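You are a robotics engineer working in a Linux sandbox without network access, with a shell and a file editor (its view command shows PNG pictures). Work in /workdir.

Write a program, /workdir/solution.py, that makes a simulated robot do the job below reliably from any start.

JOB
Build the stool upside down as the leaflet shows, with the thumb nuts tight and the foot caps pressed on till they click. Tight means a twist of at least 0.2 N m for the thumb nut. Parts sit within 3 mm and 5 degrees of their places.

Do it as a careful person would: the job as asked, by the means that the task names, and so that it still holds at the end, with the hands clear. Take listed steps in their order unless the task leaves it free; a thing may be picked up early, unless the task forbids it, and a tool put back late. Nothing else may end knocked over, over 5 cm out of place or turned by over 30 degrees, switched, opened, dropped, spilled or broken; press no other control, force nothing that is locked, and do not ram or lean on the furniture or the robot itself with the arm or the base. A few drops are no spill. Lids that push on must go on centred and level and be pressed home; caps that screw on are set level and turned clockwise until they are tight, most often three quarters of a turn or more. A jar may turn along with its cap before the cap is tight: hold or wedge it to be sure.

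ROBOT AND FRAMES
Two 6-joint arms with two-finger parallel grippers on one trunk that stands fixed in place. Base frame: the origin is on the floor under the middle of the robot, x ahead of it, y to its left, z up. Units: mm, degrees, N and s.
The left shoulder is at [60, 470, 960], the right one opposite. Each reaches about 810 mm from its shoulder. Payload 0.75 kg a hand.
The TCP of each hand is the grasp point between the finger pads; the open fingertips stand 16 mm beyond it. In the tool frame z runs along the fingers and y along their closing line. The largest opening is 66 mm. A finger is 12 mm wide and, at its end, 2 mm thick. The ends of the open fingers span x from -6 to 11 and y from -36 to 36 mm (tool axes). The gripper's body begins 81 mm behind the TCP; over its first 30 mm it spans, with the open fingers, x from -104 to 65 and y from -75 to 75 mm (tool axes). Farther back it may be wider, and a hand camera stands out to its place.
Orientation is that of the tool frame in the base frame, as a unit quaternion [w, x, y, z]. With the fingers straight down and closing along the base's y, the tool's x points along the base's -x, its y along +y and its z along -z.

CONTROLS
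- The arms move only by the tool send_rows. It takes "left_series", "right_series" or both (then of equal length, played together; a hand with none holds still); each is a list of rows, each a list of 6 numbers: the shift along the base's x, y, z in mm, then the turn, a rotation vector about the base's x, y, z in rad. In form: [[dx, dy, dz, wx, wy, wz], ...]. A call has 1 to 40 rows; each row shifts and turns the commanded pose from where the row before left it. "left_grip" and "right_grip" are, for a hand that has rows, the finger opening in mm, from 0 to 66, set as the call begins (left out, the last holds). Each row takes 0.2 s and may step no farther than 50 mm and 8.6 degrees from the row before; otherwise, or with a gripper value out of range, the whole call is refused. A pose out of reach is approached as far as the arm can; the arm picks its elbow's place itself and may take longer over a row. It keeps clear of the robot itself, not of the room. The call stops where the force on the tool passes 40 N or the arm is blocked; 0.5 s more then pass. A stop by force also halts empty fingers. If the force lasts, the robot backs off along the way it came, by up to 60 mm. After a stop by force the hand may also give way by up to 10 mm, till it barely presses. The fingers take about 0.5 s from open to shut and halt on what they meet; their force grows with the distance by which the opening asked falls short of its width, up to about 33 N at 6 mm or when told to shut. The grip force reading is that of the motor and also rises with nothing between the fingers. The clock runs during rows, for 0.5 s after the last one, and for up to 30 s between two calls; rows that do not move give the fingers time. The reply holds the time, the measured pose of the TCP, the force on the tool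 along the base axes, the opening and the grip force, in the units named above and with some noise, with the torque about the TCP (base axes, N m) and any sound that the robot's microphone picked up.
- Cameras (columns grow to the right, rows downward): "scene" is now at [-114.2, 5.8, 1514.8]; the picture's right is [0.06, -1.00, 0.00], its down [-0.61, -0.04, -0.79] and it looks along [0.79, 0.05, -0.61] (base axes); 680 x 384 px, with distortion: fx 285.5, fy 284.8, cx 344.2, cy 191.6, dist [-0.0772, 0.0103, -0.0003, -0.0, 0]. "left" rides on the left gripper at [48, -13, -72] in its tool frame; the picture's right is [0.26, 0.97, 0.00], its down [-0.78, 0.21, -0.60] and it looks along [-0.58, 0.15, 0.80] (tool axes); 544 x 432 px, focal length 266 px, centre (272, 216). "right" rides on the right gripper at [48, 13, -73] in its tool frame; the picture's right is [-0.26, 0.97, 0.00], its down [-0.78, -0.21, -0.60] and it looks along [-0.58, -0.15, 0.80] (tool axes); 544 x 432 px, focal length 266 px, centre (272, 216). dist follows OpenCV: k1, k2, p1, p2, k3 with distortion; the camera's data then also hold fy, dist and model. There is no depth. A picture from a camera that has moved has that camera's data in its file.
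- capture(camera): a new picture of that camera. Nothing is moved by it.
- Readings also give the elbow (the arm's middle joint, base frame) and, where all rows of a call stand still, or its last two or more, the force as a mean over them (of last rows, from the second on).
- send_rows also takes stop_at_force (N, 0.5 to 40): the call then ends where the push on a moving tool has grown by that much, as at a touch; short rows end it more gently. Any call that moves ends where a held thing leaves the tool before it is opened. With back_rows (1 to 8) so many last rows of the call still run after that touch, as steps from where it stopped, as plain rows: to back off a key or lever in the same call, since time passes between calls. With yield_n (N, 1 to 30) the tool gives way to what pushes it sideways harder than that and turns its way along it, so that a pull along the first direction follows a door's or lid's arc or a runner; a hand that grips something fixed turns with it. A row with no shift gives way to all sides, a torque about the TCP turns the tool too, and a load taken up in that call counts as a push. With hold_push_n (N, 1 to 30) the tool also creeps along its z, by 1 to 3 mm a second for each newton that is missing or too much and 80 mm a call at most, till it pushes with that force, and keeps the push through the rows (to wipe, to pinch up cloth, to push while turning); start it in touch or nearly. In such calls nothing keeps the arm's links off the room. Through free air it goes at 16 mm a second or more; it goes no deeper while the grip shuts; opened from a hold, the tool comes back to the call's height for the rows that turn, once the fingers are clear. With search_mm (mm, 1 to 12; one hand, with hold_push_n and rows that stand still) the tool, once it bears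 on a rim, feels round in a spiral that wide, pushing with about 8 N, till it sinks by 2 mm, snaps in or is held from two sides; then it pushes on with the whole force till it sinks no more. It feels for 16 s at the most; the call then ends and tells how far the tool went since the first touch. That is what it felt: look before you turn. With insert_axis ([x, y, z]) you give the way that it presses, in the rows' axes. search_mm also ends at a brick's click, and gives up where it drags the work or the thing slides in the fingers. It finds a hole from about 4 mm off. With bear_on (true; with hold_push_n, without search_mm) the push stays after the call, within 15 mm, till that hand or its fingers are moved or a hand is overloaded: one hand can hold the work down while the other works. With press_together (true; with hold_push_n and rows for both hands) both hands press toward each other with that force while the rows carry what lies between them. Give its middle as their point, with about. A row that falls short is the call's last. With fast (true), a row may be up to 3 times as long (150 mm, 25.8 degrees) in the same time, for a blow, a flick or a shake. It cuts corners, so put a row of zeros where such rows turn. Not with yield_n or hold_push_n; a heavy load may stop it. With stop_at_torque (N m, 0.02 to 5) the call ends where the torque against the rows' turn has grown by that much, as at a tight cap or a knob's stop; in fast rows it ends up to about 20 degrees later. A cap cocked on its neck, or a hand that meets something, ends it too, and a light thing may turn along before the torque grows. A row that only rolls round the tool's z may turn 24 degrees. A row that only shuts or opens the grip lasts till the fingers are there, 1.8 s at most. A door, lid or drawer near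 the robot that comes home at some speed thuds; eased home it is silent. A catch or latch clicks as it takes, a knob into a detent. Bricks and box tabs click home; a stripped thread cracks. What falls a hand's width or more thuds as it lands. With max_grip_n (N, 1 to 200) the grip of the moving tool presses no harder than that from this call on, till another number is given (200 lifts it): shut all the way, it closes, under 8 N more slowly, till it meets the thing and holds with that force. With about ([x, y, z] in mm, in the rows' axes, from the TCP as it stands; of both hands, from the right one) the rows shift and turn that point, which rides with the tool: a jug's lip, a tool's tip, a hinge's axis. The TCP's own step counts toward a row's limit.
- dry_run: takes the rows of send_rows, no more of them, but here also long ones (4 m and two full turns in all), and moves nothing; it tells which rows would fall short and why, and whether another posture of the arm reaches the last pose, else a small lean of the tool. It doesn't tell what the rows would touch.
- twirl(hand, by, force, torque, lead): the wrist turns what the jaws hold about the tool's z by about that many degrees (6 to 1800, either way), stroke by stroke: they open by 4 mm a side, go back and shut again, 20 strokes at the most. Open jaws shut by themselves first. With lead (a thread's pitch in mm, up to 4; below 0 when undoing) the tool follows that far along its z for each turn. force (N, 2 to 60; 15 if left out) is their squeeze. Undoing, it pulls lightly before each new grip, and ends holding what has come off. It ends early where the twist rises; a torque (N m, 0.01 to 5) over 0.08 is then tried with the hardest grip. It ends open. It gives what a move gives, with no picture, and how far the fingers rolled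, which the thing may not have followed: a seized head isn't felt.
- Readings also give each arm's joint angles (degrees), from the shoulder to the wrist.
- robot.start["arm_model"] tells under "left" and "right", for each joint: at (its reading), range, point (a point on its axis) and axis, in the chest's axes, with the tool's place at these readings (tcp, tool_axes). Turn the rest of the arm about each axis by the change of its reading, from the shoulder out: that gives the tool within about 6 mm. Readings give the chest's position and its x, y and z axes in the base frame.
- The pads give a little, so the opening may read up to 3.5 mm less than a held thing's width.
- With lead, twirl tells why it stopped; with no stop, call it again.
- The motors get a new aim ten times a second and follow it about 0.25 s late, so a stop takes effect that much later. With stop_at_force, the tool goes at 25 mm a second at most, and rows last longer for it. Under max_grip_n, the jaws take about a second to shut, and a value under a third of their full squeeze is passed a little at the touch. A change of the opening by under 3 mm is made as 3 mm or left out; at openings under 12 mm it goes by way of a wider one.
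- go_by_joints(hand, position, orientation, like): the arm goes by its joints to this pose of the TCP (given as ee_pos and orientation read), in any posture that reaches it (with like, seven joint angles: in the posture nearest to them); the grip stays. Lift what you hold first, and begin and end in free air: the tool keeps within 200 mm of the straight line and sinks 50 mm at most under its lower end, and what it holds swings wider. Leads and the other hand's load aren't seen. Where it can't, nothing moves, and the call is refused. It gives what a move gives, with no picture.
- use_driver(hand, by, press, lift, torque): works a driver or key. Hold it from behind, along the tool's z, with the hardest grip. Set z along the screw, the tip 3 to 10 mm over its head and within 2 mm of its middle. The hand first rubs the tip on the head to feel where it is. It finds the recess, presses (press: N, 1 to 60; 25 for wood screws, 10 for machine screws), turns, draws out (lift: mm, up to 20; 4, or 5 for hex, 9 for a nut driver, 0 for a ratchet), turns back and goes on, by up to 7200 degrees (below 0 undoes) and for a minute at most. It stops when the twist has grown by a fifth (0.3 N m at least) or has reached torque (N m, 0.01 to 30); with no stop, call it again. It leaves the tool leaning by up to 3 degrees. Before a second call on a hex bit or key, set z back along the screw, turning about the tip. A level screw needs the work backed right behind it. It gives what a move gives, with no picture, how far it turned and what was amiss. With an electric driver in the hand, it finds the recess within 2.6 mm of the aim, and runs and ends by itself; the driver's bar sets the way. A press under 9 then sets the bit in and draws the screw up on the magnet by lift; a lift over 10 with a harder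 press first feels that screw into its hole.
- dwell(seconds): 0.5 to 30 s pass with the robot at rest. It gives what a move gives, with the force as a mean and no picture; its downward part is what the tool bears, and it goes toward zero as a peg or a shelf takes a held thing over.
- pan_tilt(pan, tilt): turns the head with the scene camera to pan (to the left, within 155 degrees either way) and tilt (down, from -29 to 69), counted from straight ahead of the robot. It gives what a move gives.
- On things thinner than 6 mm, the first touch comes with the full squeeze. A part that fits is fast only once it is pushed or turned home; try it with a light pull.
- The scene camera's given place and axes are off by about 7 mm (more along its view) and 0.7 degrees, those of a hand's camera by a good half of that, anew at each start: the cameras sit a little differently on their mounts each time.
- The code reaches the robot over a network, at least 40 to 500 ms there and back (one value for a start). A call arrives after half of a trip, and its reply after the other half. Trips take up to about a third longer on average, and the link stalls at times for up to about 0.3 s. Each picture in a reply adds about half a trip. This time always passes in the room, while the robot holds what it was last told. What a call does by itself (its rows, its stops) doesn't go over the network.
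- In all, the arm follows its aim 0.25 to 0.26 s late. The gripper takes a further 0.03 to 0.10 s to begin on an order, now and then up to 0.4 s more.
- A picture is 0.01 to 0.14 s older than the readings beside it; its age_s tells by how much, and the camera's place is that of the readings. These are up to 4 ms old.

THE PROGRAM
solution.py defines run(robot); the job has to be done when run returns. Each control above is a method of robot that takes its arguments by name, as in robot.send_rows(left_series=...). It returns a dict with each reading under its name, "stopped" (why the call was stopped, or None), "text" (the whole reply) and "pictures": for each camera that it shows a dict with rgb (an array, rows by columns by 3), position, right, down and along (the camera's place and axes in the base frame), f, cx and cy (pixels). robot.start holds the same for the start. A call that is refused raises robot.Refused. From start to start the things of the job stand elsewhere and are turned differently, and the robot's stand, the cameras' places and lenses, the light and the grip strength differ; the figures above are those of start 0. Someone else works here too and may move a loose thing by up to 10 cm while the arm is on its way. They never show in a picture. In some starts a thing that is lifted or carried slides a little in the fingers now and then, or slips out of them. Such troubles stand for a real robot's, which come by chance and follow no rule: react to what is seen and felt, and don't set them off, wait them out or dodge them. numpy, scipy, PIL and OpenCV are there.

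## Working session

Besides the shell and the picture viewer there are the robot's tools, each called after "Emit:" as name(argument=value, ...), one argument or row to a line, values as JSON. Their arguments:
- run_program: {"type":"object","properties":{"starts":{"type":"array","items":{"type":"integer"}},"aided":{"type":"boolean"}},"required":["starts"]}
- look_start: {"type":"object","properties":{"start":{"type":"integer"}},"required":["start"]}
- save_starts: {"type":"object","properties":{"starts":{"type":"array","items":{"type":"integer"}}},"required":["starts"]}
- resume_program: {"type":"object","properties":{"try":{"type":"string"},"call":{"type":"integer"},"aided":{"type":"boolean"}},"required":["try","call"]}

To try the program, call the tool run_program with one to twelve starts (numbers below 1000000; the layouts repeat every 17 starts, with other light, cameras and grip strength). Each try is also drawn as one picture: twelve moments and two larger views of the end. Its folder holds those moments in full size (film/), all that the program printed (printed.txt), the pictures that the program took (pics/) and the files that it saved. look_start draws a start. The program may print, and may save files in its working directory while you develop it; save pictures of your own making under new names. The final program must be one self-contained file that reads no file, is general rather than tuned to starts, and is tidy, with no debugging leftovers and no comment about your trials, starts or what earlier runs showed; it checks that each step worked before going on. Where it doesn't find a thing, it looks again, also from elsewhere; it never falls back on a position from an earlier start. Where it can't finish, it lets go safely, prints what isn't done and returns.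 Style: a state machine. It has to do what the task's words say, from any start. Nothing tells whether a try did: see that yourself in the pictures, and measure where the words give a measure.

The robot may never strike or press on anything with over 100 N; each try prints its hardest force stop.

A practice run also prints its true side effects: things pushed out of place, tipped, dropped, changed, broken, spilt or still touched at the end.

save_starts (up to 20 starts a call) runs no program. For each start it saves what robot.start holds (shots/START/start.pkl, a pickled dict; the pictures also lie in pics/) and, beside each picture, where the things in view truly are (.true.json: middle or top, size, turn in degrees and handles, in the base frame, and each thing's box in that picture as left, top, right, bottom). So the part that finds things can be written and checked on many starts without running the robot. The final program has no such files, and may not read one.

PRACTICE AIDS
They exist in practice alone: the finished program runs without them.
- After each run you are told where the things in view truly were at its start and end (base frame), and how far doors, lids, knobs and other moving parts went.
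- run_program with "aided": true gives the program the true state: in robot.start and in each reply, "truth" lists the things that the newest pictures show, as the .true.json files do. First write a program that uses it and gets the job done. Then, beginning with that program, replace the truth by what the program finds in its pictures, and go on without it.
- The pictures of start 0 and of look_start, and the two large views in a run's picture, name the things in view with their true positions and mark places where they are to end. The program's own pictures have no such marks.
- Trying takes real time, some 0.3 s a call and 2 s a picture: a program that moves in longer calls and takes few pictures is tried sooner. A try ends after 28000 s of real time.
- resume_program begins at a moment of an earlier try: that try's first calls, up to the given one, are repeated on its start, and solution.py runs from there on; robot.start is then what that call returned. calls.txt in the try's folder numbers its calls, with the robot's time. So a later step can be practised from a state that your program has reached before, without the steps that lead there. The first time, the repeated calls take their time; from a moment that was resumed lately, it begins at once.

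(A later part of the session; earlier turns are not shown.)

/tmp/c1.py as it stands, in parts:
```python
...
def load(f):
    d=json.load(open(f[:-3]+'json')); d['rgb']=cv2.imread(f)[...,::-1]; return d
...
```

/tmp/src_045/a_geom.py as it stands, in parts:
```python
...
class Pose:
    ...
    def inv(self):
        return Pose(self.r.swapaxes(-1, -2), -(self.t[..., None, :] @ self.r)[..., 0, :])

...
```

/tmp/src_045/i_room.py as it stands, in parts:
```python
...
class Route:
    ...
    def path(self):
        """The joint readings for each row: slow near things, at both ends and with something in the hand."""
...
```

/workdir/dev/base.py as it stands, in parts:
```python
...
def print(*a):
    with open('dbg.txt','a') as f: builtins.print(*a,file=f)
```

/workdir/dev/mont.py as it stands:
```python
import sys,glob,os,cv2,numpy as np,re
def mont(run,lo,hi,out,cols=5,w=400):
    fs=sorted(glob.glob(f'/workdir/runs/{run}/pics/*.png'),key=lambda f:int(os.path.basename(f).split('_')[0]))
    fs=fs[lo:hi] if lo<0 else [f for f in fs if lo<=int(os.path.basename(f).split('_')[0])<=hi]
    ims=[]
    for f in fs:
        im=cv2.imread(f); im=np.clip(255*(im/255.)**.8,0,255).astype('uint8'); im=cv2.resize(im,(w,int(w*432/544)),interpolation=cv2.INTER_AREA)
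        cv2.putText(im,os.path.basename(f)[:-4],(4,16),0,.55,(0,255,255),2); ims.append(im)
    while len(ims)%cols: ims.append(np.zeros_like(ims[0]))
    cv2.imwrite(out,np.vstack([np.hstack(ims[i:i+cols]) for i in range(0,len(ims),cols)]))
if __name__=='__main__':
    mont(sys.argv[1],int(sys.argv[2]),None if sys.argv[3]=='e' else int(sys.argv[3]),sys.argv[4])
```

Emit:
run_program(
  starts=[276,284],
)

```text
start 276: the program ran to its end; ended at 834 s after 527 calls; force stops 0; side effects: none; picture: runs/046_start276/film.png
truly, at the start (base frame, mm): stool seat middle [499.0, -70.0, 761.0], turned -85.0 degrees; tie strap middle [344.0, 207.0, 756.0], turned -88.0 degrees; tie strap middle [398.0, 208.0, 756.0], turned -88.0 degrees; gold stool leg middle [592.0, 317.0, 829.0], turned -176.0 degrees; washer middle [460.0, -278.0, 759.0], turned -101.0 degrees; gold stool leg middle [577.0, 174.0, 829.0], turned 36.0 degrees; washer middle [450.0, -327.0, 759.0], turned -101.0 degrees; gold stool leg middle [735.0, -553.0, 829.0], turned 158.0 degrees; washer middle [440.0, -377.0, 759.0], turned -101.0 degrees; gold stool leg middle [708.0, -386.0, 829.0], turned -113.0 degrees; washer middle [431.0, -426.0, 759.0], turned -101.0 degrees; thumb nut middle [334.0, -571.0, 748.0], turned -130.0 degrees; foot cap middle [644.0, 420.0, 752.0], turned -130.0 degrees; thumb nut middle [331.0, -286.0, 748.0], turned -111.0 degrees; foot cap middle [728.0, 298.0, 752.0], turned 155.0 degrees; thumb nut middle [611.0, -471.0, 748.0], turned -152.0 degrees
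truly, at the end (base frame, mm): stool seat middle [409.0, -50.0, 761.0], turned -89.0 degrees; tie strap middle [340.0, -51.0, 767.0], turned -89.0 degrees; tie strap middle [480.0, -48.0, 767.0], turned 91.0 degrees; gold stool leg middle [493.0, 36.0, 851.0], turned -179.0 degrees; washer middle [457.0, -280.0, 759.0], turned -101.0 degrees; gold stool leg middle [322.0, 33.0, 851.0], turned -89.0 degrees; washer middle [480.0, -118.0, 771.0], turned -103.0 degrees; gold stool leg middle [495.0, -134.0, 851.0], turned 90.0 degrees; washer middle [439.0, -378.0, 759.0], turned -101.0 degrees; gold stool leg middle [326.0, -136.0, 851.0], turned 1.0 degrees; washer middle [430.0, -427.0, 759.0], turned -101.0 degrees; thumb nut middle [334.0, -571.0, 748.0], turned -130.0 degrees; foot cap middle [644.0, 420.0, 752.0], turned -130.0 degrees; thumb nut middle [331.0, -286.0, 748.0], turned -111.0 degrees; foot cap middle [728.0, 298.0, 752.0], turned 155.0 degrees; thumb nut middle [611.0, -471.0, 748.0], turned -152.0 degrees
Not done: washer, washer, washer, nut, nut, nut, nut, cap, cap, cap, cap.

start 284: the program ran to its end; ended at 634 s after 361 calls; force stops 0; side effects: none; picture: runs/046_start284/film.png
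truly, at the start (base frame, mm): stool seat middle [457.0, -22.0, 761.0], turned -176.0 degrees; tie strap middle [367.0, 287.0, 756.0], turned -73.0 degrees; tie strap middle [419.0, 303.0, 756.0], turned -73.0 degrees; gold stool leg middle [605.0, 429.0, 829.0], turned 39.0 degrees; washer middle [368.0, -268.0, 759.0], turned -77.0 degrees; gold stool leg middle [603.0, 230.0, 829.0], turned 27.0 degrees; washer middle [379.0, -317.0, 759.0], turned -77.0 degrees; gold stool leg middle [509.0, -272.0, 829.0], turned -11.0 degrees; washer middle [390.0, -366.0, 759.0], turned -77.0 degrees; gold stool leg middle [715.0, -403.0, 829.0], turned -57.0 degrees; washer middle [401.0, -414.0, 759.0], turned -77.0 degrees; thumb nut middle [678.0, -293.0, 748.0], turned 78.0 degrees; foot cap middle [319.0, 476.0, 752.0], turned -167.0 degrees; thumb nut middle [262.0, -135.0, 748.0], turned 38.0 degrees; foot cap middle [276.0, 282.0, 752.0], turned -118.0 degrees; thumb nut middle [337.0, -475.0, 748.0], turned 11.0 degrees
truly, at the end (base frame, mm): stool seat middle [458.0, -22.0, 761.0], turned -176.0 degrees; tie strap middle [463.0, -91.0, 767.0], turned -176.0 degrees; tie strap middle [453.0, 47.0, 767.0], turned -176.0 degrees; gold stool leg middle [368.0, 56.0, 851.0], turned -86.0 degrees; gold stool leg middle [536.0, 68.0, 851.0], turned -176.0 degrees; gold stool leg middle [380.0, -113.0, 851.0], turned 4.0 degrees; gold stool leg middle [548.0, -102.0, 851.0], turned 94.0 degrees; washer middle [401.0, -414.0, 759.0], turned -77.0 degrees; thumb nut middle [678.0, -293.0, 748.0], turned 78.0 degrees; foot cap middle [319.0, 476.0, 752.0], turned -167.0 degrees; thumb nut middle [262.0, -135.0, 748.0], turned 38.0 degrees; foot cap middle [276.0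, 282.0, 752.0], turned -118.0 degrees; thumb nut middle [337.0, -475.0, 748.0], turned 11.0 degrees; foot cap middle [489.0, 198.0, 752.0], turned 29.0 degrees; thumb nut middle [279.0, -316.0, 748.0], turned -134.0 degrees; foot cap middle [282.0, 211.0, 752.0], turned 39.0 degrees
Not done: washer, washer, washer, nut, nut, nut, nut, cap, cap, cap, cap.
```

```bash
cd /workdir; for s in 276 284; do echo == $s; grep -E "UPSET|PICK |BUG|===.*(SEARCH|RECOVER)|new |gone|found again|sized" runs/046_start$s/dbg.txt | cut -c1-150; done
```

```text
== 276
   6   10.7   new seat [492.75 -72.57 740.  ] 4 0.58
   6   10.7   new washer board [ 442.13 -355.26  740.  ] 79 0.65
   6   10.7   new leg [ 676.64 -333.31  740.  ] -114 0.74
   6   10.7   new leg [ 782.74 -533.49  740.  ] 147 0.53
   6   10.7   new leg [627.07 356.7  740.  ] -177 0.77
   6   10.7   new leg [564.8 114.1 740. ] 37 0.67
   6   10.7   new strap [394.74 203.29 754.  ] 91 0.58
   6   10.7   new strap [340.78 246.85 754.  ] 91 0.49
   8   16.5   found again strap [339.55 246.89 752.7 ] -> strap [339.36 223.15 752.69] -0 0.3333333333333333 0.64 0.52
   8   16.5   new cap [296.41 -20.24 738.69] 10 0.66
   8   16.5   new washer [694.99 134.74 738.69] 0 0.47
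  10   19.8   new cap [477.25 332.83 739.26] 30 0.68
  10   19.8   new cap [640.51 418.37 739.26] 49 0.51
  17   32.9   new nut [ 325.01 -288.14  739.83] -0 0.63
  17   32.9   new washer [ 425.09 -427.8   757.83] -0 0.97
  17   32.9   new washer [ 435.14 -378.47  757.83] 0 1.00
  19   36.0   found again washer board [ 441.99 -354.02  740.47] -> washer board [ 440.94 -353.04  740.33] -1 0.4788732394366197 0.89 0.93
  19   36.0   new nut [ 572.05 -302.86  740.33] -0 0.49
  19   36.0   new nut [ 604.76 -470.83  740.33] 0 0.45
  19   36.0   new washer [ 444.67 -328.85  758.33] 1 1.00
  23   42.4   found again washer board [ 440.42 -353.56  740.65] -> washer board [ 441.23 -354.38  740.6 ] 0 0.4626865671641791 0.70 0.70
  23   42.4   found again nut [ 572.5 -303.3  740.6] -> nut [ 579.45 -300.74  740.6 ] 0 0.1875 0.89 0.47
  23   42.4   new nut [ 327.82 -571.57  740.6 ] 0 0.62
  23   42.4 === SEARCH cpu 6 13:47:27
  30   64.4   new cap [723.79 296.53 740.21] 64 0.67
  30   64.4 === PICK cpu 8 13:47:40
  30   64.4 PICK cap [295.88 -18.95 740.19] left cost 4.4 tilt 0 to [310.   150.   740.17] spot
  95  185.5 === PICK cpu 19 13:49:06
  95  185.5 PICK leg [564.39 116.02 739.79] left cost 12.7 tilt 40 to [275.34  71.41 761.66] slot
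 101  203.2   gone washer [695.38 133.45 740.22] 0.24324324324324326 0.25
 107  214.8   found again washer board [ 441.5  -354.31  740.29] -> washer board [ 443.66 -354.95  740.3 ] -0 0.4772727272727273 0.66 0.63
 108  214.8 UPSET FIT Upset('the stool is not where it was') 
 117  231.2 === SEARCH cpu 24 13:49:41
 124  251.9   found again washer board [ 444.19 -355.71  740.46] -> washer board [ 440.26 -354.99  740.46] -0 0.17532467532467533 0.85 0.80
 124  251.9   new washer [ 454.28 -280.18  758.46] -2 0.90
 124  251.9 === PICK cpu 26 13:49:55
 124  251.9 PICK leg [482.82 192.74 740.36] left cost 1.6 tilt 20 to [275.6   71.11 762.33] slot
 155  293.8 === PICK cpu 28 13:50:26
 155  293.8 PICK leg [625.66 357.89 740.42] left cost 7.6 tilt 25 to [526.18  75.35 762.48] slot
 164  308.8   found again cap [477.29 333.67 740.35] -> cap [476.84 334.41 740.33] 0 0.48214285714285715 0.81 0.62
 183  330.8 === PICK cpu 33 13:51:01
 183  330.8 PICK leg [ 681.79 -335.14  740.26] right cost 12.9 tilt 45 to [ 509.53 -350.47  740.31] spot
 199  364.9   found again nut [ 580.49 -301.53  740.57] -> nut [ 572.82 -302.75  740.57] 0 0.08196721311475409 0.74 0.60
 201  367.7   found again nut [ 325.13 -287.47  740.67] -> nut [ 324.89 -287.23  740.59] 0 0.4166666666666667 0.98 0.55
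 208  376.4   found again washer board [ 440.71 -352.9   740.66] -> washer board [ 437.75 -351.83  740.66] -0 0.14423076923076922 0.82 0.78
 208  376.4 === PICK cpu 37 13:51:35
 208  376.4 PICK leg [ 508.2  -351.64  740.38] right cost 1.4 tilt 15 to [ 280.41 -178.1   762.41] slot
 243  435.6 === PICK cpu 44 13:52:28
 243  435.6 PICK leg [ 781.93 -533.52  740.41] right cost 21.3 tilt 45 to [ 574.87 -613.75  740.46] spot
 279  489.1 === PICK cpu 45 13:53:09
 279  489.1 PICK leg [ 577.46 -615.38  740.54] right cost 6.0 tilt 5 to [ 530.55 -173.38  762.58] slot
 308  529.2 === PICK cpu 49 13:53:54
 308  529.2 PICK strap [339.55 224.56 754.46] left cost 2.0 tilt 5 to [333.62 -52.07 765.23] slot
 393  631.6 UPSET FIT Upset('the strap does not go on') 
 403  646.1 === PICK cpu 60 13:56:12
 403  646.1 PICK strap [343.66 -50.36 762.01] right cost 1.2 tilt 0 to [333.3  -51.76 764.95] slot
 406  656.6   found again strap [343.19 -50.26 761.96] -> strap [323.99 -51.29 762.2 ] -0 0.3858695652173913 0.78 0.60
 406  656.6 UPSET PICK Upset('the strap is not where it was') 
 410  661.8 === PICK cpu 61 13:56:23
 410  661.8 PICK strap [323.97 -51.35 762.67] right cost 1.2 tilt 0 to [333.48 -51.85 764.86] slot
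 443  701.3 === PICK cpu 66 13:57:11
 443  701.3 PICK strap [393.45 207.11 754.13] left cost 7.0 tilt 0 to [402.7    8.99 761.96] spot
 464  741.1 === PICK cpu 68 13:57:46
 464  741.1 PICK strap [403.3   10.98 761.94] right cost 1.5 tilt 15 to [473.76 -49.91 765.05] slot
 496  785.0 === PICK cpu 72 13:58:43
 496  785.0 PICK washer [ 444.75 -329.33  758.23] right cost 0.5 tilt 0 to [ 474.82 -120.15  769.88] slot
 498  792.8   found again washer board [ 438.26 -352.22  740.2 ] -> washer board [ 441.09 -353.02  740.13] 0 0.125 0.72 0.47
 500  795.1   found again washer board [ 441.02 -353.    740.03] -> washer board [ 441.85 -353.33  740.1 ] 0 0.4140625 0.75 0.58
 526  827.6 === PICK cpu 76 13:59:45
== 284
   6   11.4   new seat [465.28 -17.55 740.  ] 4 0.56
   6   11.4   new washer board [ 395.72 -338.41  740.  ] 103 0.63
   6   11.4   new leg [608.96 378.08 740.  ] 38 0.66
   6   11.4   new leg [ 460.53 -295.31  740.  ] -24 0.47
   6   11.4   new leg [ 666.3  -388.15  740.  ] -54 0.62
   6   11.4   new leg [591.47 179.45 740.  ] 22 0.56
   6   11.4   new strap [373.27 292.96 754.  ] 107 0.73
   6   11.4   new strap [426.16 308.66 754.  ] 107 0.72
   8   17.4   new cap [287.91 215.84 738.85] 40 0.61
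   8   17.4   new cap [281.9  286.66 738.85] 64 0.71
   8   17.4   new cap [492.55 200.94 738.85] 24 0.55
  14   27.2   new cap [322.97 479.88 739.06] 13 0.68
  17   34.3   new nut [ 268.14 -133.47  738.55] 0 0.96
  17   34.3   new nut [ 686.09 -289.81  738.55] -0 0.57
  17   34.3   new washer [ 386.25 -315.15  756.55] -0 0.94
  17   34.3   new washer [ 375.04 -266.11  756.55] -1 0.97
  17   34.3   new washer [ 397.52 -364.14  756.55] 1 1.00
  17   34.3   new washer [ 286.95 -323.2   738.55] 1 0.47
  23   44.2   found again washer [ 284.87 -322.74  740.08] -> washer [ 405.6  -412.48  758.07] 0 0.28125 0.15 0.92
  23   44.2   new nut [ 283.26 -314.48  740.07] 0 0.72
  23   44.2   new nut [ 341.6  -473.89  740.07] -0 0.84
  23   44.2 === PICK cpu 6 13:47:28
  23   44.2 PICK leg [ 465.84 -301.28  739.96] right cost 1.0 tilt 15 to [ 345.73 -153.47  761.81] slot
  25   50.3   found again washer board [ 390.49 -339.16  739.71] -> washer board [ 387.83 -339.29  739.61] 0 0.28125 0.77 0.93
  52   85.7 === PICK cpu 11 13:48:03
  52   85.7 PICK leg [589.53 179.09 738.66] left cost 17.1 tilt 30 to [530.84 625.52 738.63] spot
  75  130.6 === PICK cpu 15 13:48:38
  75  130.6 PICK leg [602.89 376.6  739.07] left cost 13.0 tilt 20 to [513.48 468.45 739.04] spot
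  77  137.9   found again cap [490.3  199.88 738.84] -> cap [492.28 201.08 738.91] 4 0.32 0.80 0.62
  94  165.3 === PICK cpu 17 13:49:05
  94  165.3 PICK leg [516.05 465.52 739.04] left cost 1.0 tilt 0 to [327.71  96.27 760.51] slot
 120  205.4 === PICK cpu 24 13:49:45
 120  205.4 PICK leg [ 664.13 -389.73  738.62] right cost 13.1 tilt 40 to [ 594.32 -135.5   760.89] slot
 137  240.9   found again washer board [ 388.26 -339.22  738.85] -> washer board [ 392.31 -340.1   738.54] 0 0.2631578947368421 0.66 0.63
 137  240.9   found again cap [285.26 214.02 738.49] -> cap [285.03 213.03 738.54] -7 0.38095238095238093 0.89 0.58
 137  240.9   found again cap [322.14 479.88 738.58] -> cap [321.46 479.9  738.54] -1 0.45 0.97 0.64
 137  240.9   gone nut [ 691.5  -292.1   738.54] 0.21739130434782608 0.21
 138  240.9 UPSET FIT Upset('the stool is not where it was') 
 146  256.2 === SEARCH cpu 28 13:50:26
 150  268.9   new nut [ 682.19 -290.62  738.59] 0 0.77
 150  268.9 === PICK cpu 29 13:50:33
 150  268.9 PICK leg [ 616.47 -283.38  738.51] right cost 8.2 tilt 20 to [ 594.65 -135.71  760.85] slot
 182  318.1 === PICK cpu 32 13:51:16
 182  318.1 PICK leg [529.76 624.38 738.73] left cost 6.1 tilt 25 to [576.7  114.05 760.96] slot
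 210  366.8 === PICK cpu 34 13:51:57
 210  366.8 PICK strap [421.52 306.46 752.8 ] left cost 1.9 tilt 0 to [456.3   50.22 763.8 ] slot
 222  391.6 UPSET FIT Upset('stopped in row 10 (left hand): the held thing left the tool; the commanded pose is now the measured one') 
 226  396.8 === RECOVER cpu 36 13:52:17
 228  401.0   found again strap [370.01 290.2  752.73] -> strap [371.3  289.36 752.8 ] -2 0.4 0.55 0.53
 228  401.0   found again cap [492.41 200.93 738.81] -> cap [491.74 198.95 738.8 ] -15 0.45 0.79 0.65
 228  401.0   found again cap [321.96 479.53 738.83] -> cap [321.61 480.21 738.8 ] -5 0.45 0.97 0.64
 230  405.8   found again strap [372.01 290.51 752.81] -> strap [370.28 290.23 752.81] 1 0.44666666666666666 0.80 0.65
 234  417.4   sized up strap 0.24 0.44 lean 45 [435.87 269.17 768.47]
 234  417.4 === PICK cpu 41 13:52:35
 234  417.4 PICK strap [434.22 269.84 766.71] left cost 29.9 tilt 35 to [455.98  50.21 763.82] slot
 236  427.5 UPSET PICK Upset('the strap is not seen clearly') 
 240  432.9 === PICK cpu 44 13:52:47
 240  432.9 PICK strap [437.14 266.73 766.35] left cost 30.9 tilt 50 to [520. 330. 739.] spot
 242  443.0 UPSET PICK Upset('the strap is not seen clearly') 
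 246  448.4 === RECOVER cpu 44 13:52:56
 254  470.1   sized up strap 0.40 0.75 lean 9 [433.18 264.24 758.07]
 254  470.1 === PICK cpu 47 13:53:12
 254  470.1 PICK strap [432.83 264.11 755.6 ] left cost 2.6 tilt 10 to [455.87  50.36 763.96] slot
 283  508.9 === PICK cpu 51 13:53:58
 283  508.9 PICK strap [370.75 289.99 753.31] left cost 8.4 tilt 15 to [401.25 -23.62 760.88] spot
 303  546.6 === PICK cpu 53 13:54:35
 303  546.6 PICK strap [401.2  -23.06 760.9 ] right cost 1.4 tilt 0 to [465.98 -88.97 764.01] slot
 336  592.8 === PICK cpu 57 13:55:50
 336  592.8 PICK washer [ 394.84 -363.97  757.  ] right cost 0.7 tilt 0 to [396.16 -94.09 768.85] slot
 360  627.3 === PICK cpu 60 13:56:26
```

```bash
cd /workdir && sed -n 1,80p src/b_pic.py; grep -n "cast" src/[c-l]_*.py; awk '$1>=308 && $1<=330' runs/046_start276/dbg.txt | grep -E "look|in hand|gripped|found" | cut -c1-220; awk '$1>=100 && $1<=108' runs/046_start276/dbg.txt | grep -E "look|in hand|gripped|found|stool" | cut -c1-220
```

```text
# ---------------------------------------------------------------- pictures

TABLE_CHROMA = np.array([-0.17, -0.10])
TABLE_MIDDLE = grid(range(300, 800, 6), range(-550, 551, 6), [TABLE_Z])


class Picture:
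    """A pinhole picture, with the likelihood of each material at each pixel."""

    def __init__(self, data, cast=None):
        self.f = float(data["f"])
        self.centre = np.array([data["cx"], data["cy"]]) - 0.5
        axes = np.array([data["right"], data["down"], data["along"]], float).T
        self.given = Pose(Rotation.from_matrix(axes).as_matrix(), data["position"])
        self.pose = self.given
        rgb = np.asarray(data["rgb"])
        self.size = np.array(rgb.shape[1::-1])
        if data.get("dist") is not None:
            lens = np.array([[self.f, 0, self.centre[0]], [0, data.get("fy", self.f), self.centre[1]], [0, 0, 1]])
            ideal = lens.copy()
            ideal[1, 1] = self.f
            rgb = cv2.undistort(rgb, lens, np.asarray(data["dist"], float), None, ideal)
        self.rgb = rgb.astype(np.float32)
        self.smooth = cv2.GaussianBlur(self.rgb, (0, 0), 0.6)
        self.blocked, self.claimed = np.zeros((2,) + rgb.shape[:2], np.uint8)
        self.blurred = {}
        self._sort_colours(cast)

    def _table_chroma(self, chroma):
        """The table's hue in a camera whose cast is not yet known: the least red of what shows where the table is."""
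        pixels = self.project(TABLE_MIDDLE)
        columns, rows = pixels[self.shows(pixels)].astype(int).T
        seen = chroma[rows, columns][self.grey[rows, columns] > 45]
        return np.median(seen[seen[:, 0] < np.percentile(seen[:, 0], 10) + 0.12], 0) if len(seen) > 300 else TABLE_CHROMA

    def _sort_colours(self, cast):
        soft = cv2.GaussianBlur(self.rgb, (0, 0), 0.9) + 4
        chroma = np.log(soft[..., [0, 2]] / soft[..., 1:2])
        self.grey = soft.mean(2)
        guess = self._table_chroma(chroma) if cast is None else TABLE_CHROMA + cast
        lit = (self.grey > 45) & (chroma[..., 0] < guess[0] + 0.09)
        greens = chroma[lit & (np.linalg.norm(chroma - guess, axis=2) < 0.17)]
        self.cast = guess - TABLE_CHROMA
        if len(greens) > 4000:
            guess = np.median(greens, 0)
            self.cast = np.median(greens[np.linalg.norm(greens - guess, axis=1) < 0.07], 0) - TABLE_CHROMA
        red, blue = np.moveaxis(chroma - self.cast.astype(np.float32), 2, 0)
        green = sigmoid((-red - 0.075) / 0.02)
        self.bluish = blue > 0.08
        wood = sigmoid((red - 0.10) / 0.025) * sigmoid((red + 0.52 * blue) / 0.018)
        gold = sigmoid((-blue - 0.17) / 0.03) * sigmoid((red + 0.03) / 0.025) * (1 - wood)
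        neutral = np.clip(1 - green - wood - gold, 0, 1)
        self.level = float(np.percentile(self.grey[green > 0.5], 70)) if np.sum(green > 0.5) > 4000 else 110.0
        light = np.clip(np.log(4 * self.grey / self.level) / 1.5, 0, 1)
        hued = np.maximum(green, (wood + gold) * sigmoid((self.grey - 24) / 2))
        self.paint = {"green": green, "wood": wood, "gold": gold, "steel": neutral * (0.3 + 0.7 * light),
                      "bright": neutral * (0.3 + 0.7 * np.log(np.maximum(4 * self.grey / self.level, 1))),
                      "black": (1 - hued) * (1 - 0.5 * light ** 2), "dark": -np.log(self.grey) / 1.2}

    def shade(self, paint, blur):
        if (paint, blur) not in self.blurred:
            self.blurred[paint, blur] = cv2.GaussianBlur(self.paint[paint], (0, 0), blur)
        return self.blurred[paint, blur]

    def project(self, points, pose=None):
        seen = (pose or self.pose).inv(points)
        return seen[..., :2] / np.maximum(seen[..., 2:], 1e-3) * self.f + self.centre

    def rays(self, pixels):
        flat = (np.asarray(pixels, float) - self.centre) / self.f
        return np.concatenate([flat, np.ones_like(flat[..., :1])], -1) @ self.pose.r.T

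    def on_level(self, pixels, z):
        rays = self.rays(pixels)
        return self.pose.t + rays * ((z - self.pose.t[2]) / np.minimum(rays[..., 2:], -1e-3))

    def shows(self, pixels, margin=3):
        inside = np.all((pixels > margin) & (pixels < self.size - 1 - margin), -1)
src/f_belief.py:7:    return np.r_[np.broadcast_to(shift, 3), np.radians([tilt, tilt, tilt if yaw is None else yaw])]
src/g_arm.py:39:        self.cast = picture.cast
src/g_arm.py:145:        picture = Picture(data, self.cast)
src/g_arm.py:146:        self.cast = picture.cast
 308  529.2   look r [-0.05  0.08  0.47  0.03 -0.    0.03] seat 0.97 wash 0.00 leg 0.68 leg 1.00 wash 1.00 nut 0.62 wash 1.00 wash 0.94
 311  538.1   look l [-0.61 -0.04  0.22  0.09  0.04 -0.17] stra 0.78 stra 0.50 cap 0.31
 313  540.3   look l [-0.08 -0.1   0.05  0.03 -0.01 -0.11] stra 0.77 stra 0.44 cap 0.26
 315  542.2   look l [ 0.12 -0.22 -0.04  0.06  0.01 -0.07] stra 0.79 stra 0.46 cap 0.23
 317  545.4   gripped strap 23.4 [ 0.31  0.24 -0.28 -0.09  0.05  0.11]
 319  547.5   look l [-0.35 -0.32 -0.06 -0.02  0.04 -0.07] stra 0.83 stra 0.57 cap 0.28 | held 0.5723270440251572 [ 0.16  0.04  0.66 -0.21  0.74 -0.07]
 321  556.8   in hand 0.43 -> 0.37 [ 0.93  0.22  0.67 -3.52 -1.05  0.56]
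 321  556.8   look l [ 0.58  0.27  0.29 -0.01  0.05  0.08] seat 1.00 leg 0.68 leg 1.00 leg 0.88 stra 0.43 nut 0.45 wash 0.67 | held 0.4339622641509434 [ 0.08  0.03  0.06 -0.08 -0.68  0.05]
 323  559.1   in hand 0.44 -> 0.39 [ 4.36 -0.38 -1.55  3.81 -1.29  0.1 ]
 323  559.1   look l [-0.08  0.06 -0.07 -0.01  0.02  0.05] seat 1.00 leg 0.81 leg 0.89 stra 0.44 nut 0.56 wash 0.75 wash 0.75 | held 0.4375 [-0.07  0.02  0.13 -0.13 -0.2   0.09]
 324  559.1   in hand 0.42 -> 0.37 [ 1.47  0.09  0.14 -3.1  -0.96  0.52]
 324  559.1   look l [-0.01  0.09 -0.03 -0.    0.    0.01] seat 1.00 leg 0.81 leg 0.86 stra 0.42 nut 0.62 wash 0.75 wash 0.69 | held 0.4230769230769231 [-0.02  0.02  0.06  0.08 -0.06  0.  ]
 328  563.8   in hand 0.35 -> 0.34 [ 1.96  0.27  0.68 -4.01  0.93  0.41]
 328  563.8   look l [-0.07  0.03 -0.02 -0.01  0.01  0.01] seat 0.95 leg 0.73 leg 0.87 stra 0.35 nut 0.49 wash 0.79 wash 0.75 | held 0.3503184713375796 [-0.   -0.52  0.15  0.24  1.17  0.86]
 101  203.2   look l [-0.24  0.28  0.31  0.    0.03 -0.05] seat 0.50 leg 0.61 stra 0.33 wash 0.24
 102  205.2   gripped leg 15.8 [ 0.19 -1.13  0.01  0.06 -0.13  0.15]
 104  207.6   look l [-0.   -0.24 -0.04 -0.04 -0.01  0.04] seat 0.51 leg 0.80 | held 0.7980295566502463 [ 0.16  1.92  0.47 -0.59  0.26 -0.4 ]
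 106  214.8   look l [-0.55 -0.31 -0.37 -0.06  0.11  0.06] seat 0.38 leg 0.67 stra 0.71 | held 0.6701030927835051 [-0.07 -0.42  0.46  0.16  0.05  0.09]
 107  214.8   found again washer board [ 441.5  -354.31  740.29] -> washer board [ 443.66 -354.95  740.3 ] -0 0.4772727272727273 0.66 0.63
 107  214.8   overlook seat 0.68 wash 0.64 leg 0.71 leg 0.80 leg 0.94 leg 0.57 stra 0.66 stra 0.45 cap 0.50 cap 0.45 nut 0.12 wash 0.84 wash 0.90 nut 0.19 nut 0.28 wash 0.80 nut 0.46
 108  214.8   look l [ 0.09 -0.02 -0.36 -0.   -0.02  0.08] seat 0.36 leg 0.67 stra 0.67 | held 0.6701030927835051 [-0.14 -0.11  0.22  0.03 -0.02  0.04]
 108  214.8 UPSET FIT Upset('the stool is not where it was') 
```

```bash
cd /workdir && cat > dev/lk.py <<'E'
import sys,glob,os,cv2,numpy as np
run,lo,hi=sys.argv[1],int(sys.argv[2]),int(sys.argv[3]); cols=int(sys.argv[4]) if len(sys.argv)>4 else 3
fs=[f for f in sorted(glob.glob(f'/workdir/runs/{run}/looks/*.jpg')) if lo<=int(os.path.basename(f)[:4])<=hi]
w=1980//cols
ims=[cv2.resize(cv2.imread(f),(w,int(w*432/544)),interpolation=cv2.INTER_AREA) for f in fs]
while len(ims)%cols: ims.append(np.zeros_like(ims[0]))
cv2.imwrite('/tmp/lk.png',np.vstack([np.hstack(ims[i:i+cols]) for i in range(0,len(ims),cols)]))
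E
python3 dev/lk.py 046_start276 308 324
```

```text
(no output)
```

View /tmp/lk.png

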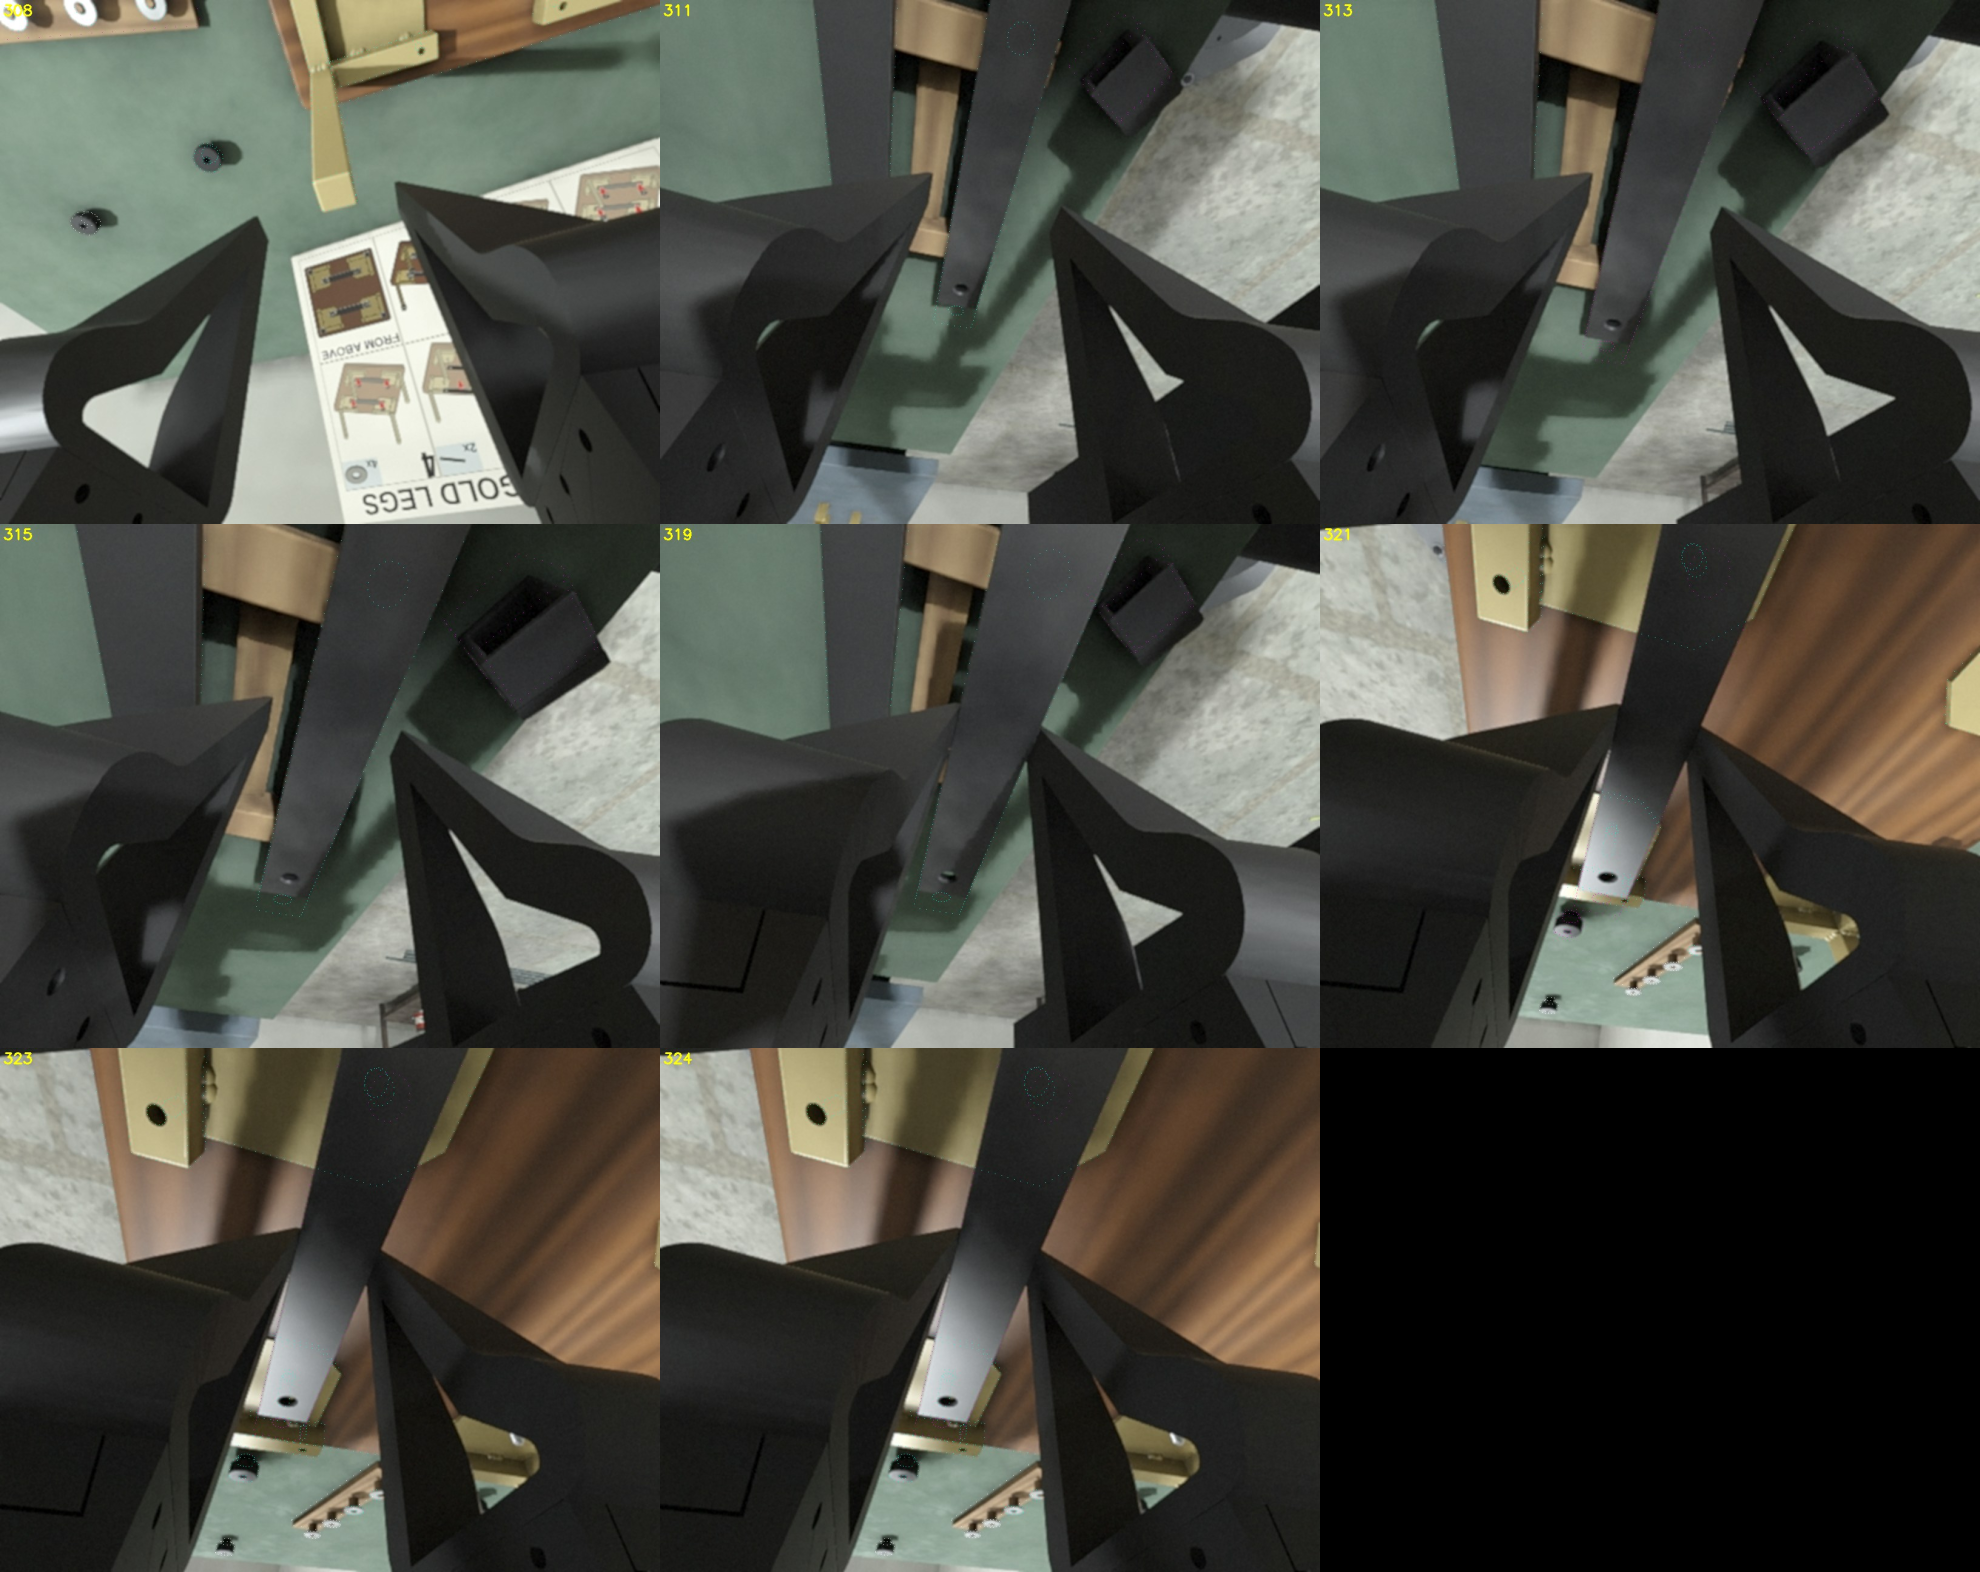

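```bash
cd /workdir && cat > dev/pl.py <<'E'
import sys,glob,os,json,numpy as np
def piclist(run):
    fs=sorted(glob.glob(f'/workdir/runs/{run}/pics/*.json'),key=lambda f:int(os.path.basename(f).split('_')[0])); out=[]
    for f in fs:
        d=json.load(open(f)); n,c=os.path.basename(f)[:-5].split('_')
        if c=='scene': out.append((int(n),c,None,d)); continue
        s=1 if c=='left' else -1
        A=np.array([[.26*s,.97,0],[-.78,.21*s,-.6],[-.58,.15*s,.8]]).T; B=np.array([d['right'],d['down'],d['along']]).T
        R=B@np.linalg.inv(A); tcp=np.array(d['position'])-R@np.array([48,-13*s,-72])+R@np.array([3,0,14])
        out.append((int(n),c,tcp,d))
    return out
if __name__=='__main__':
    x,y,r=map(float,sys.argv[2:5])
    print(' '.join('%d%s:%d'%(n,c[0],t[2]) for n,c,t,d in piclist(sys.argv[1]) if t is not None and np.hypot(t[0]-x,t[1]-y)<r))
E
python3 dev/pl.py 045_start285 491 -107 35; echo; python3 dev/pl.py 045_start273 315 -22 35
cat >> dev/mont.py <<'E'
E
cat > dev/mn.py <<'E'
import sys,glob,os,cv2,numpy as np
run,out,cols=sys.argv[1],sys.argv[2],int(sys.argv[3]); w=1980//cols; ims=[]
for n in sys.argv[4:]:
    f=glob.glob(f'/workdir/runs/{run}/pics/%03d_*.png'%int(n))[0]
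    im=cv2.imread(f); im=np.clip(255*(im/255.)**.8,0,255).astype('uint8'); im=cv2.resize(im,(w,int(w*432/544)),interpolation=cv2.INTER_AREA)
    cv2.putText(im,os.path.basename(f)[:-4],(4,16),0,.55,(0,255,255),2); ims.append(im)
while len(ims)%cols: ims.append(np.zeros_like(ims[0]))
cv2.imwrite(out,np.vstack([np.hstack(ims[i:i+cols]) for i in range(0,len(ims),cols)]))
E
```

```text
471r:806 473r:788 474r:788 486r:795 488r:791 489r:791 503r:798 505r:791 507r:786 514r:779 520r:819 522r:847 641r:817 643r:800 644r:800 658r:788 667r:834 669r:831 672r:783 684r:789 697r:787 710r:786 727r:783 737r:783 748r:780 752r:781 763r:781

246r:876 282r:829 330l:815 339r:818 341r:791 343r:772 352r:819 856r:807 858r:791 859r:790 869r:781 875r:824 878r:851 1125r:817 1127r:802 1129r:800 1148r:785 1157r:830 1159r:833 1162r:785 1175r:788 1190r:786 1210r:785 1222r:785 1235r:784 1242r:783
```

```bash
cd /workdir && python3 dev/mn.py 045_start285 /tmp/a.png 4 503 505 507 514 520 522 641 643 644 658 667 669;  python3 dev/mn.py 045_start273 /tmp/b.png 4 856 858 859 869 875 878 1125 1127 1129 1148 1157 1159
```

```text
(no output)
```

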